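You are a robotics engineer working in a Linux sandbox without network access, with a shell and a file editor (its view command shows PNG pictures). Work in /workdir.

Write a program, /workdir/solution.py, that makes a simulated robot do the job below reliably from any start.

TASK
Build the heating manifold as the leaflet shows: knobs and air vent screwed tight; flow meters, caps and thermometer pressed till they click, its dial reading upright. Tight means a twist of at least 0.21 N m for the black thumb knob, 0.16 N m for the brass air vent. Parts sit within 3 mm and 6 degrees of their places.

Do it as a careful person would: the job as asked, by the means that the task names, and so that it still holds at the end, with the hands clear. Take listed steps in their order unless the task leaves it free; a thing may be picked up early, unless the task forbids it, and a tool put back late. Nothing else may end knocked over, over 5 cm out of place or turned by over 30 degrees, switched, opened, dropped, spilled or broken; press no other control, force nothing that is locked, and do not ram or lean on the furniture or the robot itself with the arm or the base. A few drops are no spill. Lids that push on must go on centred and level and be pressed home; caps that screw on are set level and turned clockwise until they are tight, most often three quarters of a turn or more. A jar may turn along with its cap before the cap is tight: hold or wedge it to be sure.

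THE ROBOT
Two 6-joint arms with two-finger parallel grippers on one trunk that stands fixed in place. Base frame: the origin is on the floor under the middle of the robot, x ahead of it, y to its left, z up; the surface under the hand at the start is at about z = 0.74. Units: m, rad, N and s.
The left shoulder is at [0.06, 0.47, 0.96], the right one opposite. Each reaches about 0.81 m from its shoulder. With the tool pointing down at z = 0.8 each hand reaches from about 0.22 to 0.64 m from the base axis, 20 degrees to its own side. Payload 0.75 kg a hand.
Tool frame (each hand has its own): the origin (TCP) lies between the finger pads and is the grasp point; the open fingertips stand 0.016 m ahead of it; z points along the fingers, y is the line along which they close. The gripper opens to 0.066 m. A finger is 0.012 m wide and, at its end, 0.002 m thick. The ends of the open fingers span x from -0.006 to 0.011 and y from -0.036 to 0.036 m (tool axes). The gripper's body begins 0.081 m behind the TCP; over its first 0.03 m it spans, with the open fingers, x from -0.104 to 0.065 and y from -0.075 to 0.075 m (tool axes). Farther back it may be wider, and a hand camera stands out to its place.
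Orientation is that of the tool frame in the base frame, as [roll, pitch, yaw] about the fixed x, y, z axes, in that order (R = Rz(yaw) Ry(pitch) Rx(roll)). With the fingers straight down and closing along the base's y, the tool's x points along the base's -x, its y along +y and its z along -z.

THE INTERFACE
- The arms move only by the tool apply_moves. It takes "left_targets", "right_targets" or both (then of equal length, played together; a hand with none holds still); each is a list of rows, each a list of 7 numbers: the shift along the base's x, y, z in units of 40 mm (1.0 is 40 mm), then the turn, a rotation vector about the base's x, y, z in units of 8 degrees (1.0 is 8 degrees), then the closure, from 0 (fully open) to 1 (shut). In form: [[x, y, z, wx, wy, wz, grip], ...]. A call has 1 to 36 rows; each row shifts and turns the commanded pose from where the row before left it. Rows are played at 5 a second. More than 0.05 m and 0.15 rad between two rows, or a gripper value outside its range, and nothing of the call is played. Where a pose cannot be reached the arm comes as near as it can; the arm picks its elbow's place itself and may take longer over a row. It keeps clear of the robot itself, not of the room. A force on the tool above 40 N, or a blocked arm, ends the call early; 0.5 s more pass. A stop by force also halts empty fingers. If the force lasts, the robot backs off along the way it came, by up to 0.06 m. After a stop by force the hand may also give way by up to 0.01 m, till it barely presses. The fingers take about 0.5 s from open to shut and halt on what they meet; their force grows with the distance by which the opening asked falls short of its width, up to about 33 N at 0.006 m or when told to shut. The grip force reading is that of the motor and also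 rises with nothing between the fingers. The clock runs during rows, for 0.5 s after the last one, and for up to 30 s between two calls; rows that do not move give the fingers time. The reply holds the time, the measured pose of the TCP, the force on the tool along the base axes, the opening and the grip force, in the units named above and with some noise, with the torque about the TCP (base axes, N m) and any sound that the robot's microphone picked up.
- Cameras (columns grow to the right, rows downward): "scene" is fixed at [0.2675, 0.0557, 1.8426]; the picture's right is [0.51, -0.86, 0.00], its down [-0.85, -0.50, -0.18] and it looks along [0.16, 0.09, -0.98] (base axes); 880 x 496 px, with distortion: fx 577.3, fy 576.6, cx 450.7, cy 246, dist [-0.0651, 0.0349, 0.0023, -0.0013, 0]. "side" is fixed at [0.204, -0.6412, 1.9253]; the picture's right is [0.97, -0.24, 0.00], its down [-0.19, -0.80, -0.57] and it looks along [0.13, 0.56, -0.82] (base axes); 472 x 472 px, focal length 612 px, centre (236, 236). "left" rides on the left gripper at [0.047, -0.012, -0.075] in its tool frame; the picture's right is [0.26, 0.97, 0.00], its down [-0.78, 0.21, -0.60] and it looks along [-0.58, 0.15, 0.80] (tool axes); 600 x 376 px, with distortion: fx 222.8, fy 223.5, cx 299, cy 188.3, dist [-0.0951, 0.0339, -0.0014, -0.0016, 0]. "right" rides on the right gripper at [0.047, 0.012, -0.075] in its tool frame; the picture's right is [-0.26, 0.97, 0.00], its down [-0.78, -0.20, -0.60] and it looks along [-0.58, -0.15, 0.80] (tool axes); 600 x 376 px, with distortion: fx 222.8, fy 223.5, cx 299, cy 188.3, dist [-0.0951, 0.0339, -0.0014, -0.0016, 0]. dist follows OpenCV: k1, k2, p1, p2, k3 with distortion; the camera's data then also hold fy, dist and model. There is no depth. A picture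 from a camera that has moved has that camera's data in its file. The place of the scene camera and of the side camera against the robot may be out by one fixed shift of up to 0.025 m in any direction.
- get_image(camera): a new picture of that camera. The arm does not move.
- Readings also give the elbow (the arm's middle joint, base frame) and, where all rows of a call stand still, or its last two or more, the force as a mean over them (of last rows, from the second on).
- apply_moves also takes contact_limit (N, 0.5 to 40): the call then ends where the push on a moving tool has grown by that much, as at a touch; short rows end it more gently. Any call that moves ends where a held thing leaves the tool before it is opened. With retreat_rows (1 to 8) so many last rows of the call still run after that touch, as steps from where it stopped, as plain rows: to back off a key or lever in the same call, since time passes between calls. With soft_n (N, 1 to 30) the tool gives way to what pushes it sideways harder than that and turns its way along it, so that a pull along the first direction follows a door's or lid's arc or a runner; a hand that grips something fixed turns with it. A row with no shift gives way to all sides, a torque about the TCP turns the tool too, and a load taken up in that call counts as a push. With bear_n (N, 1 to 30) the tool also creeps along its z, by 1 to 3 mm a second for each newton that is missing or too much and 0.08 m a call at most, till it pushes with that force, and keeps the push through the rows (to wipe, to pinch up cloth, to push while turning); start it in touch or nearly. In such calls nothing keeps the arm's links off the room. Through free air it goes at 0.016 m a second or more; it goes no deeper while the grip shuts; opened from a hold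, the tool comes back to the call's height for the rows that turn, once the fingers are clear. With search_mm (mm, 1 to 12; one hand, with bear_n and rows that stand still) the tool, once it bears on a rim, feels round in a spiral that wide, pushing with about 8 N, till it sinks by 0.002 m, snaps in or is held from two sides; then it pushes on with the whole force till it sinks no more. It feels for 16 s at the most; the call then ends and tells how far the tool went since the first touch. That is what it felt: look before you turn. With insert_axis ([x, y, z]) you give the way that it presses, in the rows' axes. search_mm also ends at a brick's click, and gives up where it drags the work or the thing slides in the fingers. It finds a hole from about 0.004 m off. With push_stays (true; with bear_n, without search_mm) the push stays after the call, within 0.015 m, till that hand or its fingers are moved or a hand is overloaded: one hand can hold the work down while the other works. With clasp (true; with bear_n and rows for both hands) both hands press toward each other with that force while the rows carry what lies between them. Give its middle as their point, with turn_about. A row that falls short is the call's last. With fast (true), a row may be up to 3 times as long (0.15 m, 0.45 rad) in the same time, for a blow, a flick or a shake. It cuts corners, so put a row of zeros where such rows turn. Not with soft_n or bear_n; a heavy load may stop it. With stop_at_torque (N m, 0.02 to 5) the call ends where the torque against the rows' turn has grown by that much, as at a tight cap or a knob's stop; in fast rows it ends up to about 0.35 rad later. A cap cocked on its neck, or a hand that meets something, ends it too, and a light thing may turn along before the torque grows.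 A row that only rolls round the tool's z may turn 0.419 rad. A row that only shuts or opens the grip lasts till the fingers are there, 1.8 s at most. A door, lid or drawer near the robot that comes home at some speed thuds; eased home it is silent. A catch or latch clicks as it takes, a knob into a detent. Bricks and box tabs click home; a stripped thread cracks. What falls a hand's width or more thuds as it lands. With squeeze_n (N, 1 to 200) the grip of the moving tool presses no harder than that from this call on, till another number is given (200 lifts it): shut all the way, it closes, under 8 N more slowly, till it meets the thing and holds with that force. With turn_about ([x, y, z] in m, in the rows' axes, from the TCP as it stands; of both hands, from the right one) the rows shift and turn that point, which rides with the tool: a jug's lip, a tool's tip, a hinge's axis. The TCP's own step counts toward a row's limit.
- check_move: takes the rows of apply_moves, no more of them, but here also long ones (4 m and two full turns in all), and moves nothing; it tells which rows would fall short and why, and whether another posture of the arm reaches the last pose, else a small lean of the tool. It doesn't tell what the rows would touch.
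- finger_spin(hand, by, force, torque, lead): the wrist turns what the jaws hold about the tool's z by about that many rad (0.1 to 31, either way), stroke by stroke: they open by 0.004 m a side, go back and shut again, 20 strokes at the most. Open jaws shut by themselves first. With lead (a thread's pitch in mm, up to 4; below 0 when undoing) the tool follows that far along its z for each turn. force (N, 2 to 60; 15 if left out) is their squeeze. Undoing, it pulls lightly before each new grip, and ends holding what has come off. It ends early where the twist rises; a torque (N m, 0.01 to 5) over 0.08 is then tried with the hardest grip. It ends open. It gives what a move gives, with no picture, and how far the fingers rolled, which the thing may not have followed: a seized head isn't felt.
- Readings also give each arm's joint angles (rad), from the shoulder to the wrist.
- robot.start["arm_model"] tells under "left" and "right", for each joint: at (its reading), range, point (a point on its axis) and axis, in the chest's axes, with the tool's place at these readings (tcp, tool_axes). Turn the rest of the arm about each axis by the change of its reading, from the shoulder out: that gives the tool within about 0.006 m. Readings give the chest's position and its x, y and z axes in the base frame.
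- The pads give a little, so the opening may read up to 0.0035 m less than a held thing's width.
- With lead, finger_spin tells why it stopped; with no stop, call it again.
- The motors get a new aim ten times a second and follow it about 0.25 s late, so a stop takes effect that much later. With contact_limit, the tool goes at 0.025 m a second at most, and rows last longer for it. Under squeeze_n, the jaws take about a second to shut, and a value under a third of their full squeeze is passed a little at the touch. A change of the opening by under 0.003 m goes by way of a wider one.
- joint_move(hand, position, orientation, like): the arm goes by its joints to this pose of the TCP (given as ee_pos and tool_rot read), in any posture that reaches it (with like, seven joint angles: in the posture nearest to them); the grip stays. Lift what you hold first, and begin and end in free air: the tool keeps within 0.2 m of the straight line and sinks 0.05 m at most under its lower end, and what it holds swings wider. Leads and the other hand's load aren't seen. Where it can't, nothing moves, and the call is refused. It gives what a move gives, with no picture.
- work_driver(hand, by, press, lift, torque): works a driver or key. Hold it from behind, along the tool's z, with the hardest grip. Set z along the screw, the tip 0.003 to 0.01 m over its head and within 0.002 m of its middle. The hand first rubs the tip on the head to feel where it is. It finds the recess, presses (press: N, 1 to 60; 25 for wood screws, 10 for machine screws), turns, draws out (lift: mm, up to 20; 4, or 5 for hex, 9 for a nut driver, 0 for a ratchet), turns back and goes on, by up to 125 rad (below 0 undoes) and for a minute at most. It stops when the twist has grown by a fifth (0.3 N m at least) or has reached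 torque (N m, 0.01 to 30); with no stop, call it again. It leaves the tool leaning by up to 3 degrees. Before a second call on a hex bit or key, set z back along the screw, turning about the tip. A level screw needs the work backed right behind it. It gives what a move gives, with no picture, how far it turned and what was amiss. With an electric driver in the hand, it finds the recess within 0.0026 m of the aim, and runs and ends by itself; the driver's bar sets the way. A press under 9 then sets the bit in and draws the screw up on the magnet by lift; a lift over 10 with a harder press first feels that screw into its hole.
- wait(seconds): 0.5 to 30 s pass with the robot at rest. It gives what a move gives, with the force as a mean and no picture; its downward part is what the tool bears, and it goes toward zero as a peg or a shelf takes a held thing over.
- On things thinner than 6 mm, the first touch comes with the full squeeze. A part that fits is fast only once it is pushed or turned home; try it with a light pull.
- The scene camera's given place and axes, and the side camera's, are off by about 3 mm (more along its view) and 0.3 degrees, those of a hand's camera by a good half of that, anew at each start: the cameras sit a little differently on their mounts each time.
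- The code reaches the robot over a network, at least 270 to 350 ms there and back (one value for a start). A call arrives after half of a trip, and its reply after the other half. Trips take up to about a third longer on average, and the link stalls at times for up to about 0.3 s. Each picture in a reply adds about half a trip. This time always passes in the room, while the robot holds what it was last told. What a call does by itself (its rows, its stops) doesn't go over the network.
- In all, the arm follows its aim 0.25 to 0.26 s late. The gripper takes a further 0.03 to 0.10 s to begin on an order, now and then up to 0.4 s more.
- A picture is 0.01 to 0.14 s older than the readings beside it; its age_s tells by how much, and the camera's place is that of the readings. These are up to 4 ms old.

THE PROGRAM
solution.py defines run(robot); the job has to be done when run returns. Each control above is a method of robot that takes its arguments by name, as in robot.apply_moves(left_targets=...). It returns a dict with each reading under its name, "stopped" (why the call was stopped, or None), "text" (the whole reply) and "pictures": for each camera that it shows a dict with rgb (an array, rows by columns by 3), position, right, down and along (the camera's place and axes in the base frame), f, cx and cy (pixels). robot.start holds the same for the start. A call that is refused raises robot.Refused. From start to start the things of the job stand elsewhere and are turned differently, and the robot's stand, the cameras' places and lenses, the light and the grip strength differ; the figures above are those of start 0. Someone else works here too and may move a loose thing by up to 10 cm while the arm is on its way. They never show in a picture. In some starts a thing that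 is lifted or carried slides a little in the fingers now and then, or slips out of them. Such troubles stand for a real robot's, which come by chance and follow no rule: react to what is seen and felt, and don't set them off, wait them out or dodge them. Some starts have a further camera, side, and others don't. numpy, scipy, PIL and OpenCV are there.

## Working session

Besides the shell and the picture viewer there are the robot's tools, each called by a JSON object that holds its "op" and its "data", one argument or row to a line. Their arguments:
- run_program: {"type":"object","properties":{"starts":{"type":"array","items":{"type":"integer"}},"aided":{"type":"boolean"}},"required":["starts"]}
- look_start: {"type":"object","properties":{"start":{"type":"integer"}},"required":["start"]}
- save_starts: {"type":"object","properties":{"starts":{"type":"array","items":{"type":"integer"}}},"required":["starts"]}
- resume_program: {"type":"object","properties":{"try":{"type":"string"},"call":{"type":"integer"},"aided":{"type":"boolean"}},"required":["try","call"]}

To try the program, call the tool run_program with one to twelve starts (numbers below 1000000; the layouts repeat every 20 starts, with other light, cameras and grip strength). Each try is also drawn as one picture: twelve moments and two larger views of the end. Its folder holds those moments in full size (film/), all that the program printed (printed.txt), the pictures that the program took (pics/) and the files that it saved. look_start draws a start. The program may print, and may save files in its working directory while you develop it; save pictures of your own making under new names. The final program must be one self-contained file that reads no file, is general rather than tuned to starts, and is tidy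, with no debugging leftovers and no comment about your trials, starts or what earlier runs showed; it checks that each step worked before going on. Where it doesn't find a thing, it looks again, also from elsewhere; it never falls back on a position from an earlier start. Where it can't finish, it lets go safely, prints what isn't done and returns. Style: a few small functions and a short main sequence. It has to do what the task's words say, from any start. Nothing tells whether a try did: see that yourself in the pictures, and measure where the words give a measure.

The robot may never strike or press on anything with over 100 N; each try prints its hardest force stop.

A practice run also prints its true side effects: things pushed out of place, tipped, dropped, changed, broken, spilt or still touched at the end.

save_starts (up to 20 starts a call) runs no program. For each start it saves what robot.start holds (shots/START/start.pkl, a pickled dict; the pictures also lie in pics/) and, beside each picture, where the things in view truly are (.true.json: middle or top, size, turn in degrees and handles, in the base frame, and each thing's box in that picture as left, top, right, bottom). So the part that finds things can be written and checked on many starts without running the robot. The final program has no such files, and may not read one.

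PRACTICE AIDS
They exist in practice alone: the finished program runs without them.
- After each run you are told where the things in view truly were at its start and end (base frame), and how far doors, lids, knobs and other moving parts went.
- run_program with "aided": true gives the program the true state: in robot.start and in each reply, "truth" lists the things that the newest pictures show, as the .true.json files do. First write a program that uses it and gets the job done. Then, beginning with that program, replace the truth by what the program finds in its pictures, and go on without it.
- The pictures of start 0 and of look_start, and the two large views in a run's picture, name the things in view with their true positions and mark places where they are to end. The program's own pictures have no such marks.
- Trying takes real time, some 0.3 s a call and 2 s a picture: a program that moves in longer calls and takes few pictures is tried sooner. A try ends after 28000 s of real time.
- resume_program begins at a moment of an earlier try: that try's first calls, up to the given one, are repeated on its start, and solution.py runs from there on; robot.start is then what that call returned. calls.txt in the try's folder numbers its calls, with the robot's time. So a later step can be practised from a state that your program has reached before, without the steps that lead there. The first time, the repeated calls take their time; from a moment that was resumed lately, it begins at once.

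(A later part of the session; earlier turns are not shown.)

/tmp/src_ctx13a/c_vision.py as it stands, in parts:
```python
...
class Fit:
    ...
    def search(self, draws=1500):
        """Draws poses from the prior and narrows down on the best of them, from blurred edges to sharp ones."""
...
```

{"op": "run_program", "data": {
  "starts": [250,251,258,240,243,244,245,253,256,259]
}}

```text
start 250: the program ran to its end; ended at 2517 s after 1087 calls; force stops 0; side effects: none; picture: runs/032_start250/film.png
truly, at the start (base frame, m): red-banded supply bar middle [0.335, 0.05, 0.762], turned -90.0 degrees; blue-banded return bar middle [0.269, 0.051, 0.762], turned 92.0 degrees; clamp bridge middle [0.312, -0.232, 0.747], turned 2.0 degrees; clamp bridge middle [0.329, -0.129, 0.747], turned 104.0 degrees; brass valve insert middle [0.389, 0.133, 0.754], turned -128.0 degrees; brass valve insert middle [0.324, 0.455, 0.754], turned 49.0 degrees; brass valve insert middle [0.57, 0.193, 0.754], turned 148.0 degrees; brass valve insert middle [0.61, 0.252, 0.754], turned 126.0 degrees; black thumb knob middle [0.386, -0.186, 0.749], turned 23.0 degrees; black thumb knob middle [0.45, -0.143, 0.749], turned 3.0 degrees; flow meter middle [0.481, 0.426, 0.769], turned 29.0 degrees; blue valve cap middle [0.592, -0.008, 0.757], turned -1.0 degrees; flow meter middle [0.228, 0.407, 0.769], turned 124.0 degrees; blue valve cap middle [0.592, -0.315, 0.757], turned -171.0 degrees; flow meter middle [0.257, 0.4, 0.75], turned 170.0 degrees; blue valve cap middle [0.451, -0.199, 0.757], turned -180.0 degrees
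truly, at the end (base frame, m): red-banded supply bar middle [0.505, 0.051, 0.786], turned -90.0 degrees; blue-banded return bar middle [0.432, 0.051, 0.786], turned -90.0 degrees; clamp bridge middle [0.475, -0.072, 0.794], turned 90.0 degrees; clamp bridge middle [0.475, 0.172, 0.794], turned -90.0 degrees; brass valve insert middle [0.439, 0.051, 0.809], turned -167.0 degrees; brass valve insert middle [0.439, 0.093, 0.809], turned 9.0 degrees; black thumb knob middle [0.476, -0.072, 0.811], turned -21.0 degrees; black thumb knob middle [0.476, 0.172, 0.811], turned 9.0 degrees; flow meter middle [0.513, 0.009, 0.824], turned -132.0 degrees; blue valve cap middle [0.439, 0.009, 0.812], turned 49.0 degrees; flow meter middle [0.513, 0.093, 0.824], turned -6.0 degrees; blue valve cap middle [0.439, 0.051, 0.812], turned -101.0 degrees; flow meter middle [0.513, 0.135, 0.824], turned 32.0 degrees; blue valve cap middle [0.439, 0.135, 0.812], turned 94.0 degrees; flow meter middle [0.513, 0.051, 0.824], turned -96.0 degrees; blue valve cap middle [0.439, 0.093, 0.812], turned -67.0 degrees
Step 4, bridge: the fingers missed the bridge
The manifold is built.
calls 1087 clock 2516 real 3206 cpu 113 rss 269

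start 251: the program ran to its end; ended at 2546 s after 1158 calls; force stops 0; side effects: none; picture: runs/032_start251/film.png
truly, at the start (base frame, m): red-banded supply bar middle [0.327, 0.054, 0.762], turned -88.0 degrees; blue-banded return bar middle [0.242, 0.008, 0.762], turned -87.0 degrees; clamp bridge middle [0.276, -0.286, 0.747], turned -4.0 degrees; clamp bridge middle [0.424, -0.185, 0.747], turned 95.0 degrees; brass valve insert middle [0.609, 0.243, 0.754], turned -178.0 degrees; brass valve insert middle [0.318, 0.426, 0.754], turned -57.0 degrees; brass valve insert middle [0.258, 0.187, 0.754], turned -58.0 degrees; brass valve insert middle [0.607, 0.116, 0.754], turned 60.0 degrees; black thumb knob middle [0.586, -0.118, 0.749], turned 112.0 degrees; black thumb knob middle [0.529, -0.164, 0.749], turned 84.0 degrees; flow meter middle [0.372, 0.087, 0.761], turned -18.0 degrees; blue valve cap middle [0.496, -0.235, 0.757], turned 173.0 degrees; flow meter middle [0.497, 0.451, 0.769], turned 35.0 degrees; blue valve cap middle [0.606, -0.344, 0.757], turned 152.0 degrees; flow meter middle [0.5, 0.406, 0.769], turned -128.0 degrees; blue valve cap middle [0.441, -0.31, 0.757], turned 124.0 degrees
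truly, at the end (base frame, m): red-banded supply bar middle [0.505, 0.05, 0.786], turned -90.0 degrees; blue-banded return bar middle [0.431, 0.049, 0.786], turned -90.0 degrees; clamp bridge middle [0.476, -0.073, 0.794], turned 90.0 degrees; clamp bridge middle [0.476, 0.172, 0.794], turned -90.0 degrees; brass valve insert middle [0.439, 0.007, 0.809], turned 153.0 degrees; brass valve insert middle [0.439, 0.092, 0.809], turned -107.0 degrees; brass valve insert middle [0.439, 0.049, 0.809], turned -8.0 degrees; brass valve insert middle [0.439, 0.133, 0.809], turned -168.0 degrees; black thumb knob middle [0.476, -0.072, 0.811], turned 71.0 degrees; black thumb knob middle [0.476, 0.172, 0.811], turned 92.0 degrees; flow meter middle [0.513, 0.008, 0.824], turned 79.0 degrees; blue valve cap middle [0.439, 0.133, 0.812], turned -49.0 degrees; flow meter middle [0.513, 0.092, 0.824], turned -25.0 degrees; blue valve cap middle [0.439, 0.049, 0.812], turned -139.0 degrees; flow meter middle [0.513, 0.05, 0.824], turned 162.0 degrees; blue valve cap middle [0.439, 0.091, 0.812], turned 37.0 degrees
Step 3, bridge: the bridge is not where it was
The manifold is built.
calls 1158 clock 2545 real 3230 cpu 168 rss 270

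start 258: the program ran to its end; ended at 2447 s after 1156 calls; force stops 0; side effects: none; picture: runs/032_start258/film.png
truly, at the start (base frame, m): red-banded supply bar middle [0.422, -0.001, 0.762], turned 90.0 degrees; blue-banded return bar middle [0.306, 0.05, 0.762], turned -90.0 degrees; clamp bridge middle [0.275, -0.264, 0.747], turned 18.0 degrees; clamp bridge middle [0.481, -0.198, 0.747], turned 0.0 degrees; brass valve insert middle [0.262, 0.321, 0.754], turned -60.0 degrees; brass valve insert middle [0.616, 0.381, 0.754], turned -137.0 degrees; brass valve insert middle [0.367, 0.063, 0.754], turned 151.0 degrees; brass valve insert middle [0.675, 0.122, 0.754], turned -166.0 degrees; black thumb knob middle [0.535, -0.167, 0.749], turned 159.0 degrees; black thumb knob middle [0.658, -0.129, 0.749], turned 100.0 degrees; flow meter middle [0.255, 0.031, 0.769], turned 118.0 degrees; blue valve cap middle [0.341, -0.299, 0.757], turned 12.0 degrees; flow meter middle [0.42, 0.213, 0.769], turned 26.0 degrees; blue valve cap middle [0.7, -0.277, 0.757], turned -86.0 degrees; flow meter middle [0.466, 0.381, 0.769], turned 175.0 degrees; blue valve cap middle [0.595, -0.236, 0.757], turned 25.0 degrees
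truly, at the end (base frame, m): red-banded supply bar middle [0.556, 0.049, 0.786], turned -90.0 degrees; blue-banded return bar middle [0.481, 0.051, 0.786], turned -90.0 degrees; clamp bridge middle [0.527, -0.072, 0.794], turned -89.0 degrees; clamp bridge middle [0.526, 0.171, 0.794], turned 90.0 degrees; brass valve insert middle [0.489, 0.135, 0.809], turned 49.0 degrees; brass valve insert middle [0.489, 0.009, 0.809], turned 173.0 degrees; brass valve insert middle [0.489, 0.051, 0.809], turned 160.0 degrees; brass valve insert middle [0.489, 0.093, 0.809], turned 83.0 degrees; black thumb knob middle [0.526, 0.172, 0.811], turned 157.0 degrees; black thumb knob middle [0.526, -0.072, 0.811], turned 39.0 degrees; flow meter middle [0.563, 0.091, 0.824], turned -171.0 degrees; blue valve cap middle [0.489, 0.135, 0.812], turned -179.0 degrees; flow meter middle [0.563, 0.133, 0.824], turned -13.0 degrees; blue valve cap middle [0.489, 0.051, 0.812], turned -28.0 degrees; flow meter middle [0.563, 0.007, 0.824], turned -85.0 degrees; blue valve cap middle [0.489, 0.093, 0.812], turned 122.0 degrees
The manifold is built.
calls 1156 clock 2447 real 3166 cpu 97 rss 307

start 240: the program ran to its end; ended at 2618 s after 1251 calls; force stops 0; side effects: none; picture: runs/032_start240/film.png
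truly, at the start (base frame, m): red-banded supply bar middle [0.374, 0.113, 0.762], turned -92.0 degrees; blue-banded return bar middle [0.29, 0.049, 0.762], turned -86.0 degrees; clamp bridge middle [0.331, -0.21, 0.747], turned 17.0 degrees; clamp bridge middle [0.5, -0.119, 0.747], turned 98.0 degrees; brass valve insert middle [0.367, 0.492, 0.754], turned -83.0 degrees; brass valve insert middle [0.518, 0.265, 0.754], turned -8.0 degrees; brass valve insert middle [0.428, 0.056, 0.754], turned -10.0 degrees; brass valve insert middle [0.468, 0.516, 0.754], turned -95.0 degrees; black thumb knob middle [0.644, -0.203, 0.749], turned 107.0 degrees; black thumb knob middle [0.64, -0.092, 0.749], turned -36.0 degrees; flow meter middle [0.255, 0.349, 0.769], turned 24.0 degrees; blue valve cap middle [0.515, -0.217, 0.757], turned -168.0 degrees; flow meter middle [0.271, 0.276, 0.769], turned 14.0 degrees; blue valve cap middle [0.639, 0.044, 0.757], turned -170.0 degrees; flow meter middle [0.286, 0.43, 0.769], turned -91.0 degrees; blue valve cap middle [0.41, -0.175, 0.757], turned -148.0 degrees
truly, at the end (base frame, m): red-banded supply bar middle [0.556, 0.099, 0.786], turned -90.0 degrees; blue-banded return bar middle [0.481, 0.1, 0.786], turned -90.0 degrees; clamp bridge middle [0.525, -0.023, 0.794], turned 90.0 degrees; clamp bridge middle [0.526, 0.222, 0.794], turned -90.0 degrees; brass valve insert middle [0.489, 0.142, 0.809], turned -74.0 degrees; brass valve insert middle [0.489, 0.184, 0.809], turned 55.0 degrees; brass valve insert middle [0.489, 0.058, 0.809], turned -18.0 degrees; black thumb knob middle [0.526, 0.222, 0.811], turned 122.0 degrees; black thumb knob middle [0.526, -0.022, 0.811], turned -89.0 degrees; flow meter middle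 [0.563, 0.141, 0.824], turned 116.0 degrees; blue valve cap middle [0.489, 0.142, 0.812], turned -137.0 degrees; flow meter middle [0.563, 0.057, 0.824], turned 132.0 degrees; blue valve cap middle [0.489, 0.058, 0.812], turned 110.0 degrees; flow meter middle [0.563, 0.099, 0.824], turned 8.0 degrees; blue valve cap middle [0.489, 0.1, 0.812], turned 2.0 degrees; flow meter middle [0.563, 0.183, 0.824], turned -53.0 degrees
The manifold is built.
calls 1251 clock 2617 real 3382 cpu 88 rss 290

start 243: the program ran to its end; ended at 2596 s after 1209 calls; force stops 0; side effects: none; picture: runs/032_start243/film.png
truly, at the start (base frame, m): red-banded supply bar middle [0.394, 0.005, 0.762], turned -82.0 degrees; blue-banded return bar middle [0.305, 0.05, 0.762], turned -90.0 degrees; clamp bridge middle [0.276, -0.23, 0.747], turned -30.0 degrees; clamp bridge middle [0.52, -0.24, 0.747], turned 97.0 degrees; brass valve insert middle [0.405, 0.402, 0.754], turned 64.0 degrees; brass valve insert middle [0.332, 0.383, 0.754], turned -138.0 degrees; brass valve insert middle [0.374, 0.172, 0.754], turned 180.0 degrees; brass valve insert middle [0.475, 0.452, 0.754], turned 6.0 degrees; black thumb knob middle [0.445, -0.176, 0.749], turned -81.0 degrees; black thumb knob middle [0.384, -0.259, 0.749], turned 173.0 degrees; flow meter middle [0.38, 0.409, 0.75], turned -14.0 degrees; blue valve cap middle [0.626, -0.181, 0.757], turned -179.0 degrees; flow meter middle [0.532, 0.43, 0.769], turned -173.0 degrees; blue valve cap middle [0.577, -0.142, 0.757], turned 128.0 degrees; flow meter middle [0.643, 0.345, 0.769], turned 153.0 degrees; blue valve cap middle [0.524, -0.159, 0.757], turned -115.0 degrees
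truly, at the end (base frame, m): red-banded supply bar middle [0.555, 0.05, 0.786], turned -90.0 degrees; blue-banded return bar middle [0.481, 0.05, 0.786], turned -90.0 degrees; clamp bridge middle [0.527, 0.172, 0.794], turned 90.0 degrees; clamp bridge middle [0.526, -0.072, 0.794], turned 90.0 degrees; brass valve insert middle [0.489, 0.092, 0.809], turned -16.0 degrees; brass valve insert middle [0.489, 0.134, 0.809], turned -96.0 degrees; brass valve insert middle [0.489, 0.008, 0.809], turned 74.0 degrees; brass valve insert middle [0.489, 0.05, 0.809], turned -72.0 degrees; black thumb knob middle [0.526, 0.172, 0.811], turned -86.0 degrees; black thumb knob middle [0.526, -0.072, 0.811], turned -168.0 degrees; flow meter middle [0.563, 0.134, 0.824], turned -106.0 degrees; blue valve cap middle [0.489, 0.008, 0.812], turned -160.0 degrees; flow meter middle [0.563, 0.008, 0.824], turned 38.0 degrees; blue valve cap middle [0.489, 0.134, 0.812], turned 92.0 degrees; flow meter middle [0.563, 0.05, 0.824], turned 82.0 degrees; blue valve cap middle [0.489, 0.092, 0.812], turned -165.0 degrees
The manifold is built.
calls 1209 clock 2596 real 3372 cpu 99 rss 317

start 244: the program ran to its end; ended at 2257 s after 1050 calls; force stops 0; side effects: none; picture: runs/032_start244/film.png
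truly, at the start (base frame, m): red-banded supply bar middle [0.314, 0.036, 0.762], turned -90.0 degrees; blue-banded return bar middle [0.246, 0.059, 0.762], turned 91.0 degrees; clamp bridge middle [0.367, -0.154, 0.747], turned 66.0 degrees; clamp bridge middle [0.327, -0.27, 0.747], turned -173.0 degrees; brass valve insert middle [0.59, 0.295, 0.754], turned 33.0 degrees; brass valve insert middle [0.451, 0.457, 0.754], turned -77.0 degrees; brass valve insert middle [0.39, 0.063, 0.754], turned -169.0 degrees; brass valve insert middle [0.585, 0.1, 0.754], turned 66.0 degrees; black thumb knob middle [0.422, -0.269, 0.749], turned -29.0 degrees; black thumb knob middle [0.493, -0.192, 0.749], turned 75.0 degrees; flow meter middle [0.469, 0.379, 0.769], turned 153.0 degrees; blue valve cap middle [0.267, -0.266, 0.757], turned 56.0 degrees; flow meter middle [0.424, 0.409, 0.769], turned 80.0 degrees; blue valve cap middle [0.236, -0.143, 0.757], turned -24.0 degrees; flow meter middle [0.613, 0.427, 0.769], turned 150.0 degrees; blue valve cap middle [0.605, 0.049, 0.757], turned 1.0 degrees
truly, at the end (base frame, m): red-banded supply bar middle [0.506, 0.051, 0.786], turned -90.0 degrees; blue-banded return bar middle [0.432, 0.05, 0.786], turned -90.0 degrees; clamp bridge middle [0.476, -0.072, 0.794], turned -90.0 degrees; clamp bridge middle [0.475, 0.173, 0.794], turned -90.0 degrees; brass valve insert middle [0.439, 0.05, 0.809], turned 4.0 degrees; brass valve insert middle [0.44, 0.092, 0.809], turned -127.0 degrees; brass valve insert middle [0.439, 0.134, 0.809], turned -79.0 degrees; brass valve insert middle [0.439, 0.008, 0.809], turned -14.0 degrees; black thumb knob middle [0.476, -0.072, 0.811], turned -59.0 degrees; black thumb knob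 middle [0.476, 0.172, 0.811], turned 74.0 degrees; flow meter middle [0.513, 0.093, 0.824], turned 153.0 degrees; blue valve cap middle [0.439, 0.134, 0.812], turned -73.0 degrees; flow meter middle [0.513, 0.135, 0.824], turned 59.0 degrees; blue valve cap middle [0.439, 0.092, 0.812], turned -164.0 degrees; flow meter middle [0.513, 0.051, 0.824], turned 111.0 degrees; blue valve cap middle [0.439, 0.008, 0.812], turned -59.0 degrees
The manifold is built.
calls 1050 clock 2257 real 2911 cpu 81 rss 269

start 245: the program ran to its end; ended at 2896 s after 1268 calls; force stops 0; side effects: none; picture: runs/032_start245/film.png
truly, at the start (base frame, m): red-banded supply bar middle [0.335, 0.05, 0.762], turned -90.0 degrees; blue-banded return bar middle [0.257, -0.023, 0.762], turned 96.0 degrees; clamp bridge middle [0.383, -0.002, 0.747], turned -1.0 degrees; clamp bridge middle [0.235, -0.253, 0.747], turned 8.0 degrees; brass valve insert middle [0.42, 0.372, 0.754], turned 102.0 degrees; brass valve insert middle [0.23, 0.221, 0.754], turned -21.0 degrees; brass valve insert middle [0.608, 0.254, 0.754], turned -49.0 degrees; brass valve insert middle [0.432, 0.216, 0.754], turned -96.0 degrees; black thumb knob middle [0.671, -0.175, 0.749], turned -138.0 degrees; black thumb knob middle [0.437, -0.287, 0.749], turned -67.0 degrees; flow meter middle [0.59, 0.404, 0.769], turned 95.0 degrees; blue valve cap middle [0.439, -0.176, 0.757], turned 142.0 degrees; flow meter middle [0.538, 0.404, 0.75], turned 2.0 degrees; blue valve cap middle [0.317, -0.255, 0.757], turned -176.0 degrees; flow meter middle [0.224, 0.35, 0.769], turned -68.0 degrees; blue valve cap middle [0.602, 0.151, 0.757], turned 69.0 degrees
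truly, at the end (base frame, m): red-banded supply bar middle [0.505, 0.049, 0.786], turned -90.0 degrees; blue-banded return bar middle [0.432, 0.049, 0.786], turned -90.0 degrees; clamp bridge middle [0.476, 0.172, 0.794], turned 90.0 degrees; clamp bridge middle [0.475, -0.073, 0.794], turned 90.0 degrees; brass valve insert middle [0.439, 0.049, 0.809], turned 124.0 degrees; brass valve insert middle [0.439, 0.133, 0.809], turned -120.0 degrees; brass valve insert middle [0.439, 0.007, 0.809], turned -70.0 degrees; brass valve insert middle [0.439, 0.091, 0.809], turned -65.0 degrees; black thumb knob middle [0.476, -0.072, 0.811], turned 95.0 degrees; black thumb knob middle [0.476, 0.172, 0.811], turned -47.0 degrees; flow meter middle [0.513, 0.007, 0.824], turned 28.0 degrees; blue valve cap middle [0.439, 0.007, 0.811], turned 173.0 degrees; flow meter middle [0.513, 0.133, 0.824], turned 154.0 degrees; blue valve cap middle [0.439, 0.133, 0.812], turned -7.0 degrees; flow meter middle [0.513, 0.091, 0.824], turned 23.0 degrees; blue valve cap middle [0.439, 0.091, 0.812], turned 90.0 degrees
Step 7, vent: stopped in row 7 (left hand): the held thing left the tool; the commanded pose is now the measured one
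Step 14, insert: stopped in row 7 (left hand): the held thing left the tool; the commanded pose is now the measured one
The manifold is built.
calls 1268 clock 2896 real 3785 cpu 119 rss 315

start 253: the program ran to its end; ended at 2630 s after 1213 calls; force stops 0; side effects: none; picture: runs/032_start253/film.png
truly, at the start (base frame, m): red-banded supply bar middle [0.385, 0.078, 0.762], turned 102.0 degrees; blue-banded return bar middle [0.287, 0.055, 0.762], turned -88.0 degrees; clamp bridge middle [0.404, -0.159, 0.747], turned -149.0 degrees; clamp bridge middle [0.286, -0.192, 0.747], turned -17.0 degrees; brass valve insert middle [0.259, 0.305, 0.754], turned 137.0 degrees; brass valve insert middle [0.572, 0.395, 0.754], turned -13.0 degrees; brass valve insert middle [0.258, 0.236, 0.754], turned 28.0 degrees; brass valve insert middle [0.484, 0.265, 0.761], turned -90.0 degrees; black thumb knob middle [0.543, -0.209, 0.749], turned -85.0 degrees; black thumb knob middle [0.486, -0.152, 0.749], turned 71.0 degrees; flow meter middle [0.563, 0.213, 0.769], turned 56.0 degrees; blue valve cap middle [0.377, -0.258, 0.757], turned 107.0 degrees; flow meter middle [0.427, 0.414, 0.769], turned 71.0 degrees; blue valve cap middle [0.614, -0.166, 0.757], turned -152.0 degrees; flow meter middle [0.521, 0.448, 0.769], turned 6.0 degrees; blue valve cap middle [0.651, 0.029, 0.757], turned 52.0 degrees
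truly, at the end (base frame, m): red-banded supply bar middle [0.556, 0.05, 0.786], turned -90.0 degrees; blue-banded return bar middle [0.481, 0.05, 0.786], turned -90.0 degrees; clamp bridge middle [0.526, -0.073, 0.794], turned -90.0 degrees; clamp bridge middle [0.526, 0.172, 0.794], turned 90.0 degrees; brass valve insert middle [0.489, 0.134, 0.809], turned 117.0 degrees; brass valve insert middle [0.489, 0.009, 0.809], turned -84.0 degrees; brass valve insert middle [0.489, 0.093, 0.809], turned 98.0 degrees; black thumb knob middle [0.526, -0.072, 0.811], turned -104.0 degrees; black thumb knob middle [0.526, 0.172, 0.811], turned 77.0 degrees; flow meter middle [0.563, 0.134, 0.824], turned 106.0 degrees; blue valve cap middle [0.489, 0.092, 0.812], turned -82.0 degrees; flow meter middle [0.563, 0.008, 0.824], turned -159.0 degrees; blue valve cap middle [0.489, 0.05, 0.812], turned -103.0 degrees; flow meter middle [0.563, 0.092, 0.824], turned -64.0 degrees; blue valve cap middle [0.489, 0.008, 0.812], turned -19.0 degrees; flow meter middle [0.563, 0.05, 0.824], turned -95.0 degrees
Step 7, vent: the vent is off its thread
The manifold is built.
calls 1213 clock 2629 real 3386 cpu 108 rss 276

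start 256: the program ran to its end; ended at 2840 s after 1280 calls; force stops 1, the hardest at 40 N; side effects: none; picture: runs/032_start256/film.png
truly, at the start (base frame, m): red-banded supply bar middle [0.337, 0.029, 0.762], turned -91.0 degrees; blue-banded return bar middle [0.246, 0.067, 0.762], turned -87.0 degrees; clamp bridge middle [0.367, -0.292, 0.747], turned -77.0 degrees; clamp bridge middle [0.268, -0.156, 0.747], turned 94.0 degrees; brass valve insert middle [0.333, 0.199, 0.754], turned -171.0 degrees; brass valve insert middle [0.203, 0.248, 0.754], turned 74.0 degrees; brass valve insert middle [0.568, 0.301, 0.749], turned 87.0 degrees; brass valve insert middle [0.393, 0.396, 0.754], turned -29.0 degrees; black thumb knob middle [0.688, -0.205, 0.749], turned 57.0 degrees; black thumb knob middle [0.359, -0.162, 0.749], turned -178.0 degrees; flow meter middle [0.323, 0.461, 0.769], turned 94.0 degrees; blue valve cap middle [0.596, -0.186, 0.757], turned 56.0 degrees; flow meter middle [0.597, 0.362, 0.75], turned -71.0 degrees; blue valve cap middle [0.329, -0.225, 0.757], turned 17.0 degrees; flow meter middle [0.27, 0.469, 0.769], turned -57.0 degrees; blue valve cap middle [0.42, -0.169, 0.757], turned 108.0 degrees
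truly, at the end (base frame, m): red-banded supply bar middle [0.505, 0.05, 0.786], turned -90.0 degrees; blue-banded return bar middle [0.431, 0.051, 0.786], turned -90.0 degrees; clamp bridge middle [0.475, 0.172, 0.794], turned 90.0 degrees; clamp bridge middle [0.476, -0.072, 0.794], turned -91.0 degrees; brass valve insert middle [0.439, 0.009, 0.809], turned 138.0 degrees; brass valve insert middle [0.439, 0.093, 0.809], turned 124.0 degrees; brass valve insert middle [0.439, 0.135, 0.809], turned -30.0 degrees; brass valve insert middle [0.439, 0.051, 0.809], turned -109.0 degrees; black thumb knob middle [0.476, -0.072, 0.811], turned 1.0 degrees; black thumb knob middle [0.476, 0.172, 0.811], turned -108.0 degrees; flow meter middle [0.513, 0.05, 0.824], turned 174.0 degrees; blue valve cap middle [0.439, 0.008, 0.811], turned 77.0 degrees; flow meter middle [0.513, 0.134, 0.824], turned 152.0 degrees; blue valve cap middle [0.439, 0.093, 0.812], turned 177.0 degrees; flow meter middle [0.513, 0.092, 0.824], turned -17.0 degrees; blue valve cap middle [0.439, 0.135, 0.812], turned 19.0 degrees
Step 7, vent: stopped in row 6 (right hand): the force on the tool passed its limit at 40 N (the readings are from after the stop); the commanded pose is now the measured one
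The manifold is built.
calls 1280 clock 2840 real 3720 cpu 122 rss 315

start 259: the program ran to its end; ended at 2416 s after 1136 calls; force stops 0; side effects: none; picture: runs/032_start259/film.png
truly, at the start (base frame, m): red-banded supply bar middle [0.378, 0.169, 0.762], turned -93.0 degrees; blue-banded return bar middle [0.306, 0.15, 0.762], turned -90.0 degrees; clamp bridge middle [0.573, -0.048, 0.747], turned 100.0 degrees; clamp bridge middle [0.342, -0.097, 0.747], turned -10.0 degrees; brass valve insert middle [0.249, 0.248, 0.754], turned 101.0 degrees; brass valve insert middle [0.364, 0.554, 0.754], turned 68.0 degrees; brass valve insert middle [0.453, 0.586, 0.754], turned 55.0 degrees; brass valve insert middle [0.452, 0.326, 0.754], turned -81.0 degrees; black thumb knob middle [0.484, -0.158, 0.749], turned -81.0 degrees; black thumb knob middle [0.554, -0.117, 0.749], turned 33.0 degrees; flow meter middle [0.443, 0.513, 0.769], turned -93.0 degrees; blue valve cap middle [0.668, 0.079, 0.757], turned 140.0 degrees; flow meter middle [0.653, 0.402, 0.769], turned -1.0 degrees; blue valve cap middle [0.419, -0.138, 0.757], turned -92.0 degrees; flow meter middle [0.572, 0.526, 0.769], turned -35.0 degrees; blue valve cap middle [0.642, -0.182, 0.757], turned 180.0 degrees
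truly, at the end (base frame, m): red-banded supply bar middle [0.555, 0.15, 0.786], turned -90.0 degrees; blue-banded return bar middle [0.481, 0.151, 0.786], turned -90.0 degrees; clamp bridge middle [0.526, 0.028, 0.794], turned 91.0 degrees; clamp bridge middle [0.526, 0.272, 0.794], turned 95.0 degrees; brass valve insert middle [0.489, 0.193, 0.809], turned 119.0 degrees; brass valve insert middle [0.489, 0.15, 0.809], turned -21.0 degrees; brass valve insert middle [0.489, 0.108, 0.809], turned -5.0 degrees; brass valve insert middle [0.489, 0.235, 0.809], turned -21.0 degrees; black thumb knob middle [0.526, 0.272, 0.811], turned 116.0 degrees; black thumb knob middle [0.526, 0.028, 0.811], turned 55.0 degrees; flow meter middle [0.563, 0.192, 0.824], turned -162.0 degrees; blue valve cap middle [0.489, 0.151, 0.812], turned -9.0 degrees; flow meter middle [0.563, 0.108, 0.824], turned -31.0 degrees; blue valve cap middle [0.489, 0.193, 0.812], turned -121.0 degrees; flow meter middle [0.563, 0.15, 0.824], turned -94.0 degrees; blue valve cap middle [0.489, 0.235, 0.812], turned -150.0 degrees
The manifold is built.
calls 1136 clock 2416 real 3098 cpu 85 rss 306
```

```bash
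cd /workdir && cp solution.py /tmp/sol_032.py; cat he.py; cat zst.py; ls runs/032_start250 runs/032_start250/film; tail -c 1500 runs/032_start250/printed.txt; grep -h "wriggle" runs/032_*/log.txt | wc -l
```

```text
# errors of (held part - seat) in the offer pictures, against the truth
import os;os.environ['OPENBLAS_NUM_THREADS']='1'
exec(open('core.py').read())
import re,sys
np.set_printoptions(precision=1,suppress=True,linewidth=200)
NAMES={'insert':'insert','flow meter':'flow meter','cap':'cap','knob':'knob','bridge':'bridge'}
def cases(folder):
    L=pickle.load(open(folder+'/log.pkl','rb'));truth={c[0]:c[3].get('truth',[]) for c in L['calls']};ev=L['events'];step=None;lines=open(folder+'/log.txt').read().split('\n');fits=[]
    for l in lines:
        m=re.search(r'do_step (\d+)',l)
        if m: step=STEPS[int(m[1])]
        if ' offer ' in l: fits=[];k=0
        if ' pick ' in l: allf=[]
        m=re.search(r'fit#(\d+) (\D+) [01]\.',l)
        if m and step and step.kind in NAMES:
            i=int(m[1])
            if m[2]==step.kind: allf.append(i)
            if m[2]=='assembly' and i>1 and ev[i-1]['kind']==ev[i-2]['kind']==step.kind and ev[i-2]['n']==ev[i]['n']:
                near,far,a=ev[i-2],ev[i-1],ev[i];j=i-1 if far['score']>near['score']+.08 else i-2;T=truth[a['n']];site=a['place']@pose(np.array(step.seat)*MM)
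                bars=[t for t in T if ('supply' if step.base!='return bar' else 'return') in t['name']];things=[t for t in T if step.kind in t['name'] and t['centre'][2]>.81]
                if not bars or not things: continue
                c=np.array(bars[0]['centre']);seat=np.r_[c[0]+.0073,c[1],.764]+np.array(step.seat)*MM
                if step.base=='plate': seat+=(-.037,0,-.024)
                mid=MODELS[step.kind].middle;t=min(things,key=lambda t:np.hypot(*(np.array(t['centre'])-seat)[:2])-t['centre'][2])
                if np.hypot(*(np.array(t['centre'])-seat)[:2])>.015 or t['centre'][2]-seat[2]-mid[2]<.012: continue
                yield dict(kind=step.kind,i=j,a=i,first=allf,true=np.array(t['centre'])-seat,tilt=t['tilt'],site=site,L=L,folder=folder,e=ev[j],step=step)
def err(c,place): return ((apply(place,MODELS[c['kind']].middle)-c['site'][:3,3])@c['site'][:3,:3]*0+(apply(place,MODELS[c['kind']].middle)-c['site'][:3,3])-c['true'])*1000
if __name__=='__main__':
    for f in sorted(glob.glob('runs/%s_*'%sys.argv[1])):
        C=list(cases(f));out=[]
        for k in NAMES:
            E=[]
            for c in C:
                if c['kind']==k:
                    e=err(c,c['e']['place']);s=unit(c['e']['place'][:3,3]-c['e']['camera'][:3,3]);h=unit(s*(1,1,0));E.append((e@h,e@np.cross((0,0,1),h),e[2]))
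            if E: out.append('%s n%d %s±%s'%(k[:4],len(E),np.mean(E,0),np.std(E,0)))
        print(f[-3:],' '.join(out).replace('  ',' '))
import re,glob,pickle,sys,numpy as np
rows=[];S=[]
for f in sorted(glob.glob('runs/%s_*/log.txt'%sys.argv[1])):
    C={c[0]:c[3] for c in pickle.load(open(f[:-3]+'pkl','rb'))['calls']};k=0;last=0
    for l in open(f,errors='replace'):
        if ' offer ' in l: k=2
        m=re.search(r'^ *(\d+).*lower ([LR]) .*\) (-?\d+) -> (\S+) ',l)
        if m:
            k-=1
            if k==0: rows.append((C[int(m[1])][{'L':'left','R':'right'}[m[2]]+'_joint angles'][3],float(m[4])-int(m[3])))
        m=re.search(r'^ *(\d+).*settle ([LR]) .* -> (\w+) \[(\S+) (\S+) (\S+)\|',l)
        if m and {'L':'left','R':'right'}[m[2]]+'_joint angles' in C[int(m[1])]: S.append((C[int(m[1])][{'L':'left','R':'right'}[m[2]]+'_joint angles'][3],m[3]=='True',np.hypot(float(m[4]),float(m[5])),float(m[6]),int(m[1])-last))
        last=int(l.split()[0]) if l.split() and l.split()[0].isdigit() else last
rows=np.array(rows);S=np.array(S,float)
for a,b in zip([0,.6,.7,.8,.9,1,1.2,1.5],[.6,.7,.8,.9,1,1.2,1.5,3]):
    r=rows[(rows[:,0]>=a)&(rows[:,0]<b),1];s=S[(S[:,0]>=a)&(S[:,0]<b)]
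    if len(s): print(a,b,'lower n%d %.1f±%.1f'%(len(r),r.mean(),r.std()) if len(r) else '','| settle n%d fail %.0f%% low>4.5 %.0f%% side>2 %.0f%% calls %.1f'%(len(s),100-100*s[:,1].mean(),100*(s[:,3]>4.5).mean(),100*(s[:,2]>2).mean(),s[:,4].mean()))
runs/032_start250:
calls.txt
film
film.png
log.pkl
log.txt
pics
printed.txt
solution.py

runs/032_start250/film:
00_0s.png
01_54s.png
02_106s.png
03_233s.png
04_374s.png
05_577s.png
06_842s.png
07_1045s.png
08_1296s.png
09_1681s.png
10_2076s.png
11_2517s.png
Step 4, bridge: the fingers missed the bridge
The manifold is built.
calls 1087 clock 2516 real 3206 cpu 113 rss 269
85
```

```bash
cd /workdir && cat > ins3.py <<'EOF'
# python3 ins3.py RUNNO [kinds]: wriggle / retry statistics
import glob,re,collections,sys
rows=[]
for f in sorted(glob.glob('/workdir/runs/%s_*/log.txt'%sys.argv[1])):
    cur=None
    for l in open(f):
        m=re.match(r'\s*(\d+)\s+\d+\s+insert ([LR]) ([a-z ]+)@\(([^)]*)\)',l)
        if m: cur=dict(run=f.split('/')[-2][-3:],n=int(m[1]),arm=m[2],kind=m[3],seat=m[4],att=[],end=None);rows.append(cur);continue
        if cur is None or cur['end']: continue
        if ' offer ' in l: cur['att'].append([]);sett=False
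        m=re.search(r'settle .*\|\s*(-?[\d.]+) (-?[\d.]+) y.*-> (\w+)',l)
        if m and cur['att']: sett=True;cur['att'][-1].append('T' if m[3]=='True' else 'F');cur['tilt']=(float(m[1])**2+float(m[2])**2)**.5
        m=re.search(r' (lower|wriggle) .* (-?[\d.]+) -> +\[(\S+) (\S+) (\S+)\|.*F\[\s*(\S+)\s+(\S+)\s+(\S+)\]',l)
        if m and cur['att'] and sett: cur['att'][-1].append('%s:%s(%s,%s)f%s'%('W' if m[1][0]=='w' else m[2],m[5],m[3],m[4],m[8]))
        if ' press ' in l and cur['att']: cur['att'][-1].append('P'+('+' if 'True' in l else '-'))
        if 'let_go' in l: cur['end']='ok'
        if 'TROUBLE' in l: cur['end']='trouble'
C=collections.defaultdict(lambda:[0,0,0,0])
for r in rows:
    w=any(x[0]=='W' for a in r['att'] for x in a);c=C[r['kind']];c[0]+=1;c[1]+=w;c[2]+=len(r['att'])>1;c[3]+=r['end']!='ok'
    if (w or len(r['att'])>1) and (r['kind'] in sys.argv[2:] or 'retry' in sys.argv and len(r['att'])>1):
        for a in r['att']: print(r['run'],r['n'],r['arm'],r['kind'][:6],'t%.0f'%r.get('tilt',0),' '.join(a))
print({k:v for k,v in C.items()},'(count, wriggled, retried, trouble)')
EOF
python3 ins3.py 032 vent bridge retry
```

```text
240 102 L return t5 T 14:15.9(1.1,-1.3)f-2 5:8.0(0.1,-0.1)f0 -2:4.5(0.3,0.6)f13 W:8.5(1.4,-4.6)f-6 W:6.1(0.1,-3.2)f-1
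240 102 L return t5 T 14:14.6(0.6,-0.1)f-3 5:8.4(0.3,-0.7)f0 -2:4.8(-0.1,-0.3)f13 W:8.5(2.1,-5.3)f-5 W:5.8(0.3,-1.5)f3
240 102 L return t5 T 14:17.7(2.1,-1.4)f-2 5:7.2(-0.6,-0.5)f-1 -2:0.1(-0.1,-1.1)f5
243 52 L supply t34 F 14:15.6(0.4,-0.5)f-1 5:10.2(1.9,-1.1)f3 W:9.3(2.4,-0.2)f-4 -2:8.3(3.2,-1.0)f2 W:8.1(5.4,-1.7)f-1 W:4.7(3.0,-1.8)f1
243 52 L supply t34 F 14:18.3(0.4,0.9)f-4 5:4.3(-0.6,1.8)f-4 -2:-0.2(0.1,1.1)f-2
243 150 L bridge t11 T 24:24.3(0.6,0.9)f3 15:14.1(-0.3,0.4)f3 -1:5.1(1.4,-0.4)f9 W:2.8(0.7,1.2)f2 W:-2.3(-0.4,0.6)f4
243 176 R bridge t26 T 24:25.4(0.6,0.4)f2 15:22.3(2.7,2.7)f6 W:15.8(-0.1,-0.3)f1 -1:5.5(1.6,1.2)f7 W:0.7(1.9,0.8)f1
243 1104 R cap t40 F 32:29.0(-0.3,-1.9)f1 23:29.6(1.5,1.7)f3 W:14.9(-0.7,-2.0)f2 1:7.1(0.5,0.9)f4 P-
243 1104 R cap t40 F 32:62.2(2.0,4.3)f1 23:9.5(-0.8,-1.3)f1 1:0.8(-0.6,-1.1)f4 P+
244 46 L supply t24 T 14:14.8(-0.6,-0.0)f-2 5:7.3(-0.2,-0.7)f-1 -2:4.1(0.6,-0.5)f10 W:6.5(3.2,-1.1)f-1 W:6.2(1.5,-1.2)f-3
244 46 L supply t24 T 14:14.0(-0.2,0.7)f-1 5:5.9(0.5,0.3)f-1 -2:0.4(0.2,0.8)f1
244 138 L bridge t1 F 24:25.5(0.4,0.8)f2 15:16.2(1.7,-0.5)f3 -1:5.9(2.0,-0.8)f12 W:3.5(0.9,-0.2)f2 W:-0.5(0.6,0.7)f2
245 129 L bridge t1 F 24:25.6(-0.3,-0.2)f2 15:21.0(1.2,-0.5)f10 W:20.0(2.1,-0.7)f5 W:15.6(1.5,-0.1)f1 -1:4.2(0.2,-0.4)f9 W:4.2(1.6,-0.5)f3 W:-1.1(1.8,-0.3)f2
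245 166 R bridge t1 F 24:24.1(-1.3,-0.1)f4 15:16.1(1.9,1.2)f4 -1:5.2(1.7,1.2)f10 W:3.0(1.7,1.1)f-1 W:-5.1(-3.1,1.1)f5
245 598 L vent t62 T 14:18.3(1.3,-1.1)f2 5:10.6(0.7,0.4)f4 W:4.3(0.6,1.0)f5 3:4.3(0.1,0.1)f6
250 571 L vent t40 T 14:13.7(-0.3,0.2)f2 5:9.6(0.6,-1.3)f4 W:4.3(-0.1,-1.0)f7 3:4.3(0.0,0.0)f7
250 1016 R cap t35 T 32:33.1(-2.1,1.0)f2 23:28.1(-0.7,0.2)f3 W:13.5(-2.8,-3.5)f2 1:7.1(1.6,0.5)f4 P-
250 1016 R cap t35 F 32:25.9(-0.9,-1.0)f2 23:18.6(-1.2,-1.3)f3 1:0.1(0.2,-0.6)f4 P+
251 187 L bridge t1 T 24:23.3(-1.4,0.1)f3 15:15.0(-0.8,-0.0)f2 -1:5.3(0.2,-0.9)f11 W:2.1(0.9,0.3)f2
251 581 L vent t40 F 14:13.8(-1.6,0.6)f1 5:10.6(0.1,-1.6)f5 W:10.4(0.6,-1.8)f6 W:7.1(0.7,0.2)f4 3:2.6(-0.1,0.3)f4
253 138 L supply t31 F 14:15.0(-0.8,1.1)f-3 5:8.2(0.8,-1.2)f1 -2:5.1(0.3,-1.2)f8 W:9.2(1.9,-4.5)f-4 W:6.3(1.1,-1.1)f-1
253 138 L supply t31 F 14:16.3(-0.8,2.7)f-4 5:3.6(-0.8,0.8)f-5 -2:0.7(-0.1,1.1)f-1
256 189 L knob t41 T 16:17.7(-0.4,-0.5)f2 7:14.4(0.3,-0.5)f10 W:14.5(0.4,-0.4)f6 W:14.6(0.7,-0.5)f9
256 189 L knob t41 T 16:17.2(0.2,-0.7)f3 7:14.3(0.6,-0.6)f11 W:8.0(-0.8,0.0)f-1 4:7.9(0.1,-0.0)f5
256 495 L vent t40 F 14:16.1(1.4,-0.7)f1 5:10.4(1.9,-1.6)f3 W:4.5(0.9,-1.5)f6 3:4.5(0.1,-0.1)f6
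256 891 L flow m t54 T 15:15.9(1.0,-0.1)f2 6:14.5(1.1,-0.3)f10 W:14.4(1.2,-0.6)f6 W:12.2(-0.8,-3.0)f2
256 891 L flow m t54 T 15:13.9(-0.8,-0.1)f4 6:13.8(0.1,-1.0)f10 W:14.0(1.4,-2.5)f5 W:13.8(0.6,-2.9)f6
256 891 L flow m t54 F 15:15.2(0.7,-0.4)f3 6:14.3(1.7,-1.2)f9 W:14.5(2.6,-1.9)f6 W:14.5(2.2,-1.8)f7
256 891 L flow m t54 T 15:15.9(0.2,-0.1)f2 6:12.8(-0.1,-2.0)f8 W:12.8(-0.1,-2.2)f6 W:9.6(-0.8,-2.8)f3 1:4.5(0.1,0.3)f5 P+
258 101 L supply t40 T 14:14.4(-1.5,-0.0)f-1 5:8.4(0.1,-0.2)f3 -2:6.3(3.0,-0.0)f11 W:12.4(6.7,-3.1)f1 W:14.0(9.1,-3.0)f-3
258 101 L supply t40 F 14:16.6(-0.3,4.9)f-5 5:6.9(0.9,4.8)f-3 -2:7.1(3.2,2.5)f2 W:2.9(-2.3,0.7)f-4
258 267 R bridge t25 T 24:25.8(0.1,0.6)f3 15:15.1(-0.6,-0.1)f3 -1:5.7(1.3,0.5)f10 W:2.3(1.0,-0.8)f2
{'supply bar': [10, 7, 4, 0], 'return bar': [10, 3, 1, 0], 'bridge': [20, 7, 0, 0], 'knob': [20, 8, 1, 0], 'vent': [10, 4, 0, 0], 'flow meter': [40, 12, 1, 0], 'insert': [40, 5, 0, 0], 'cap': [40, 2, 2, 0], 'thermometer': [10, 2, 0, 0]} (count, wriggled, retried, trouble)
```

```bash
cd /workdir && python3 ins3.py 032 "supply bar" "return bar" | grep -v "^240\|^243 52\|^244 46\|^253 138\|^258 101" | cut -c1-170; ./ll 032 243 1104 1150 170 | cut -c1-170 | grep -v "assembly" | head -50
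```

```text
244 86 L return t9 T 14:15.7(-0.2,-0.1)f-3 5:10.5(0.3,-0.8)f-1 W:6.6(-0.2,0.1)f-2 -2:0.6(0.1,-0.1)f0
245 46 L supply t25 T 14:14.0(-0.7,-1.3)f-2 5:9.6(-0.0,-0.9)f2 W:7.6(-0.9,-0.1)f-3 -2:1.9(1.0,-0.8)f0
245 99 L return t31 F 14:15.6(0.2,0.1)f-4 5:11.5(2.3,-1.9)f-2 W:5.3(0.7,1.0)f-4 -2:0.2(0.7,-1.3)f0
251 68 L supply t25 F 14:11.7(-2.0,1.8)f-4 5:11.8(1.7,-0.5)f-2 W:5.7(-1.1,1.0)f-2 -2:-0.0(1.1,-2.1)f-1
256 51 L supply t25 F 14:13.7(-1.3,0.9)f-5 5:11.4(2.1,-2.2)f-1 W:5.7(-0.5,-1.1)f-2 -2:2.2(0.1,-0.0)f0
{'supply bar': [10, 7, 4, 0], 'return bar': [10, 3, 1, 0], 'bridge': [20, 7, 0, 0], 'knob': [20, 8, 1, 0], 'vent': [10, 4, 0, 0], 'flow meter': [40, 12, 1, 0], 'insert': 
1104 fit#416 cap 0.62/0.97 [1.1 0.3 0|0.1 0.2 0]
1104 fit#417 cap 0.62/0.97 [1 0.3 0|0.4 0.4 -0.1]
1104 fit#418 cap 0.65/0.97 [1.1 0.3 0|0.6 0.6 -7.6]
1104 drop_off R True -> (498.6 128.1 795.5 y0),(0 0 0 y-30)
1104 mount R cap@(0, 84, 30.5) (0 0 0 y-30)
1104 insert R cap@(0, 84, 30.5) (0 0 0 y-30)
1105 travel R (496.4 124.6 904.2|22.8 40.7 y-119.3) -> [-4.5 0.8 6.6|1.9 0.5 0.2]
1105 offer R cap@(0, 84, 30.5) (0 0 0 y-30)
1106 lower R (498.6 128.1 794.5 y-30) 52 -> [1.5 1.4 59|0.5 -0.7 0.1]w27.7 F[15 18 -3]
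1107 fit#419 cap 0.58/0.98 [0.4 0.1 0|0 -0.1 0]
1107 fit#420 cap 0.59/0.98 [0.7 0.5 -0.1|0.4 -0.5 -0.3]
1107 fit#421 cap 0.64/0.98 [0.4 0.1 0|0.6 -0.2 -8.7]
1108 lower R (499 129.3 795|0 -0.3 y-30.2) 43 -> [-0.5 -2.1 38.8|-0.1 -0.3 -0.3]w27.7 F[2 2 3]
1109 fit#423 cap 0.62/0.98 [0.1 0.1 -0.1|0 0 0]
1109 fit#424 cap 0.62/0.98 [0.2 0.2 -0.1|0.3 -0.1 -0.4]
1109 fit#425 cap 0.68/0.94 [0.1 0 -0.1|0.4 0.1 -5.1]
1109 -> (499.2 129 794.6|-0.3 -0.2 y-30.1)
1117 settle R (496.3 125.1 871.4|22.9 40.8 y-119.3) -> False [0.4 1.5 7.5|-0.5 0.4 -0.1]
1118 lower R (499.2 129 794.6|-0.3 -0.2 y-30.1) 32 -> [-0.3 -1.9 29|0.5 -0.3 0]w27.7 F[-10 -11 1]
1119 lower R (499.2 129 794.6|-0.3 -0.2 y-30.1) 23 -> [1.5 1.7 29.6|1.8 -0.7 -0.3]w27.7 F[1 1 3]
1120 wriggle R 0.0025 -> [-0.7 -2 14.9|0.5 0 -0.3]w27.2 F[-1 -1 2]
1121 lower R (498.5 127 794.6|-0.3 -0.2 y-30.1) 1 -> [0.5 0.9 7.1|1.1 -0.4 -0.2]w27.2 F[2 4 4]
1121 feed R (499.2 129 794.6|-0.3 -0.2 y-30.1) cap@(0, 84, 30.5) -> True
1126 press R -> False w27.3 F[-2 -3 3] clicked False
1128 fit#427 cap 0.44/0.90 [1 0.7 1.7|0.3 -0.7 0]
1128 fit#428 cap 0.60/0.92 [2.5 3.3 1.2|6.3 -4.7 -0.1]
1128 fit#429 cap 0.58/0.93 [2.6 3.4 1.2|6.3 -4.5 -5.3]
1128 offer R cap@(0, 84, 30.5) (0 0 0 y-30)
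1129 lower R (498.6 128.1 794.5 y-30) 52 -> [-5.1 -8.4 52.7|-1.7 1.2 0]w27.3 F[-6 -8 4]
1130 fit#430 cap 0.66/0.92 [0 0.2 0|0.1 0 0]
1130 fit#431 cap 0.67/0.93 [0 0.3 0|0.4 0 -0.1]
1130 fit#432 cap 0.66/0.93 [0 0.3 0|0.2 -0.2 -4.2]
1131 lower R (499.8 129.4 796.4|-0.2 -0.2 y-30.1) 43 -> [2.2 0.8 44.7|1 -0.3 -0.5]w27.3 F[-2 -3 -6]
1132 fit#434 cap 0.63/0.92 [0 0 0.1|0 0 0]
1132 fit#435 cap 0.63/0.93 [0 0 0.1|0.4 -0.3 -0.1]
1132 fit#436 cap 0.65/0.94 [-0.1 -0.1 0.2|0.4 -0.1 -7.6]
1132 -> (500.4 129.7 796|-0.3 -0.3 y-30.2)
1139 settle R (498.3 126.6 872.5|19.4 35.2 y-120.4) -> False [4.5 8.6 7.8|1.8 -1.4 0.5]
1140 lower R (500.4 129.7 796|-0.3 -0.3 y-30.2) 32 -> [2 4.3 62.2|2.2 -1.5 0.2]w27.3 F[-5 -6 1]
1141 lower R (500.4 129.7 796|-0.3 -0.3 y-30.2) 23 -> [-0.8 -1.3 9.5|0.6 -0.4 -0.1]w27.3 F[4 5 1]
1142 lower R (500.4 129.7 796|-0.3 -0.3 y-30.2) 1 -> [-0.6 -1.1 0.8|0.7 -0.6 -0.3]w27.3 F[3 4 4]
1142 feed R (500.4 129.7 796|-0.3 -0.3 y-30.2) cap@(0, 84, 30.5) -> True
1143 !! apply_moves None | heard: snap
1144 press R -> True w27.3 F[-9 -9 2] clicked True
1146 let_go R 52 -> 
1146 do_step 19
1146 next_move 19 -> Move(3.3 thermometer(603 224 740|-0.3 -0.8 y-120.3) L tilt18 w35 aside)
1146 pick Move(3.3 thermometer(603 224 740|-0.3 -0.8 y-120.3) L tilt18 w35 aside)
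1146 approach L thermometer(603 224 740|-0.3 -0.8 y-120.3) (0.4 0.7 37.7|8.9 15.5 y-120) 59
1147 travel R (9.3 -226.6 1008 y-79) -> [-2.8 -2.4 -17.9|-1.4 -0.2 0.4]
```

```bash
cd /workdir && grep -n "TROUBLE" runs/032_*/log.txt | cut -c1-150; n=$(grep "TROUBLE" runs/032_start253/log.txt | awk '{print $1}'); ./ll 032 253 $((n-45)) $((n+2)) 170 | cut -c1-170 | grep -v assembly | tail -36
```

```text
runs/032_start245/log.txt:596: 542  1339   TROUBLE in pick : stopped in row 7 (left hand): the held thing left the tool; the commanded pose is now the
runs/032_start245/log.txt:1032: 952  2199   TROUBLE in pick : stopped in row 7 (left hand): the held thing left the tool; the commanded pose is now th
runs/032_start250/log.txt:260: 191   439     TROUBLE in shut : the fingers missed the bridge
runs/032_start251/log.txt:215: 136   321     TROUBLE in approach : the bridge is not where it was
runs/032_start253/log.txt:742: 673  1551   TROUBLE in screw : the vent is off its thread
runs/032_start256/log.txt:696: 672  1613     TROUBLE in swivel : stopped in row 6 (right hand): the force on the tool passed its limit at 40 N (the re
631 -> (566.6 -45.6 794.1|0 -0.1 y160)
633 settle L (557.9 -40.6 864.2|36.5 -20.7 y-28.9) -> True [0 -0.6 2.6|0.2 0.9 -0.1]
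634 lower L (566.6 -45.6 794.1|0 -0.1 y160) 14 -> [0.1 0.3 15.6|-0.2 -0.9 0.1]w30.1 F[ 1 -1 2]
635 lower L (566.6 -45.6 794.1|0 -0.1 y160) 5 -> [-0.8 -2.3 7.9|-0.6 -1.1 -0.2]w30.1 F[ 2 -2 3]
636 lower L (566.6 -45.6 794.1|0 -0.1 y160) 3 -> [0.6 -1.8 4.3|-0.2 -1.7 -0.6]w29.3 F[ 3 -4 3]
636 feed L (566.6 -45.6 794.1|0 -0.1 y160) vent@(0, -84, 32) -> True
638 let_go L 53 -> 
638 screw vent(565.1 -45.4 799 y160.2)
638 stroke R,49,80,80
638 approach R vent(565.1 -45.4 799 y0) (-0.6 -3.7 55.9|7.5 48 y-100) 43
639 travel L (9.3 226.6 1008 y79) -> [-5.2 1.9 -21.7|-2.4 1.2 -0.9]
640 travel R (564.5 -49.1 909.9|7.5 48 y-100) -> [2.7 1.4 18.1|0.9 -1.3 -0.1]
641 fit#241 vent 0.33/0.79 [-4.6 -0.9 -1.6|-3 0.9 0]
644 fit#242 vent 0.28/0.95 [-2.9 -5.1 1.8|-2 1.3 0]
650 settle R (559.2 -50.1 855.1|6 43.1 y-101.3) -> True [0 0.1 -1.1|0.9 0.3 -0.1]
650 -> (557.7 -51.3 799.2|2.2 5 y-0.1)
650 settle R (559.2 -50.1 855.1|6 43.1 y-101.3) -> True [0 0.1 -1.1|0.9 0.3 -0.1]
651 shut R vent 29 -> w30.8 F[-2 -1 5]
652 swivel R -80 003 -> False (558.4 -46.8 857.9|43.5 -0.9 y179.4)w30.8 F[-8 -9 6]
654 swivel R 80.94 0.008222 -> False (559 -52.1 855.9|5.7 42 y-101)w42.8 F[-13 -6 1]
655 fit#243 vent 0.25/0.97 [-0.4 -0.9 -0.5|0.1 0.2 0]
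658 settle R (556.6 -55.9 854.5|7.5 48 y-100) -> False [1.7 1.8 8.2|0.5 -0.7 0.1]
662 settle R (556.6 -55.9 854.5|7.5 48 y-100) -> True [-0.5 -0.3 -1.8|-0.1 0.1 0]
663 shut R vent 29 -> w30.7 F[2 0 3]
664 swivel R -80 003 -> False (551.7 -46.2 858.9|49.9 -1 y-178)w30.6 F[-7 -7 5]
666 swivel R 79.92 0.005276 -> False (555.7 -56.8 855.4|7.9 48 y-101.4)w42.1 F[-11 -6 3]
667 fit#244 vent 0.23/0.96 [0 2 -0.6|0.1 0 0]
668 settle R (556.6 -53.9 853.9|7.5 48 y-100) -> True [-0.3 1 0.5|-0.5 1 -0.5]
669 shut R vent 29 -> w30.5 F[-9 -4 1]
670 swivel R -80 003 -> False (552.5 -46.2 856.3|50.3 -1.5 y-177.7)w30.5 F[-7 -8 4]
672 swivel R 80.24 0.003277 -> False (555.9 -54.4 853.3|7.7 48.8 y-98.3)w43.3 F[-12 -5 2]
673 fit#245 vent 0.23/0.96 [0.5 0.7 -0.4|0.1 0.1 0]
673 TROUBLE in screw : the vent is off its thread
673 free_hands 
674 travel R (9.3 -226.6 1008 y-79) -> [-6.4 0.9 -20.3|-1.1 0.8 -1.3]
674 survey 6
```

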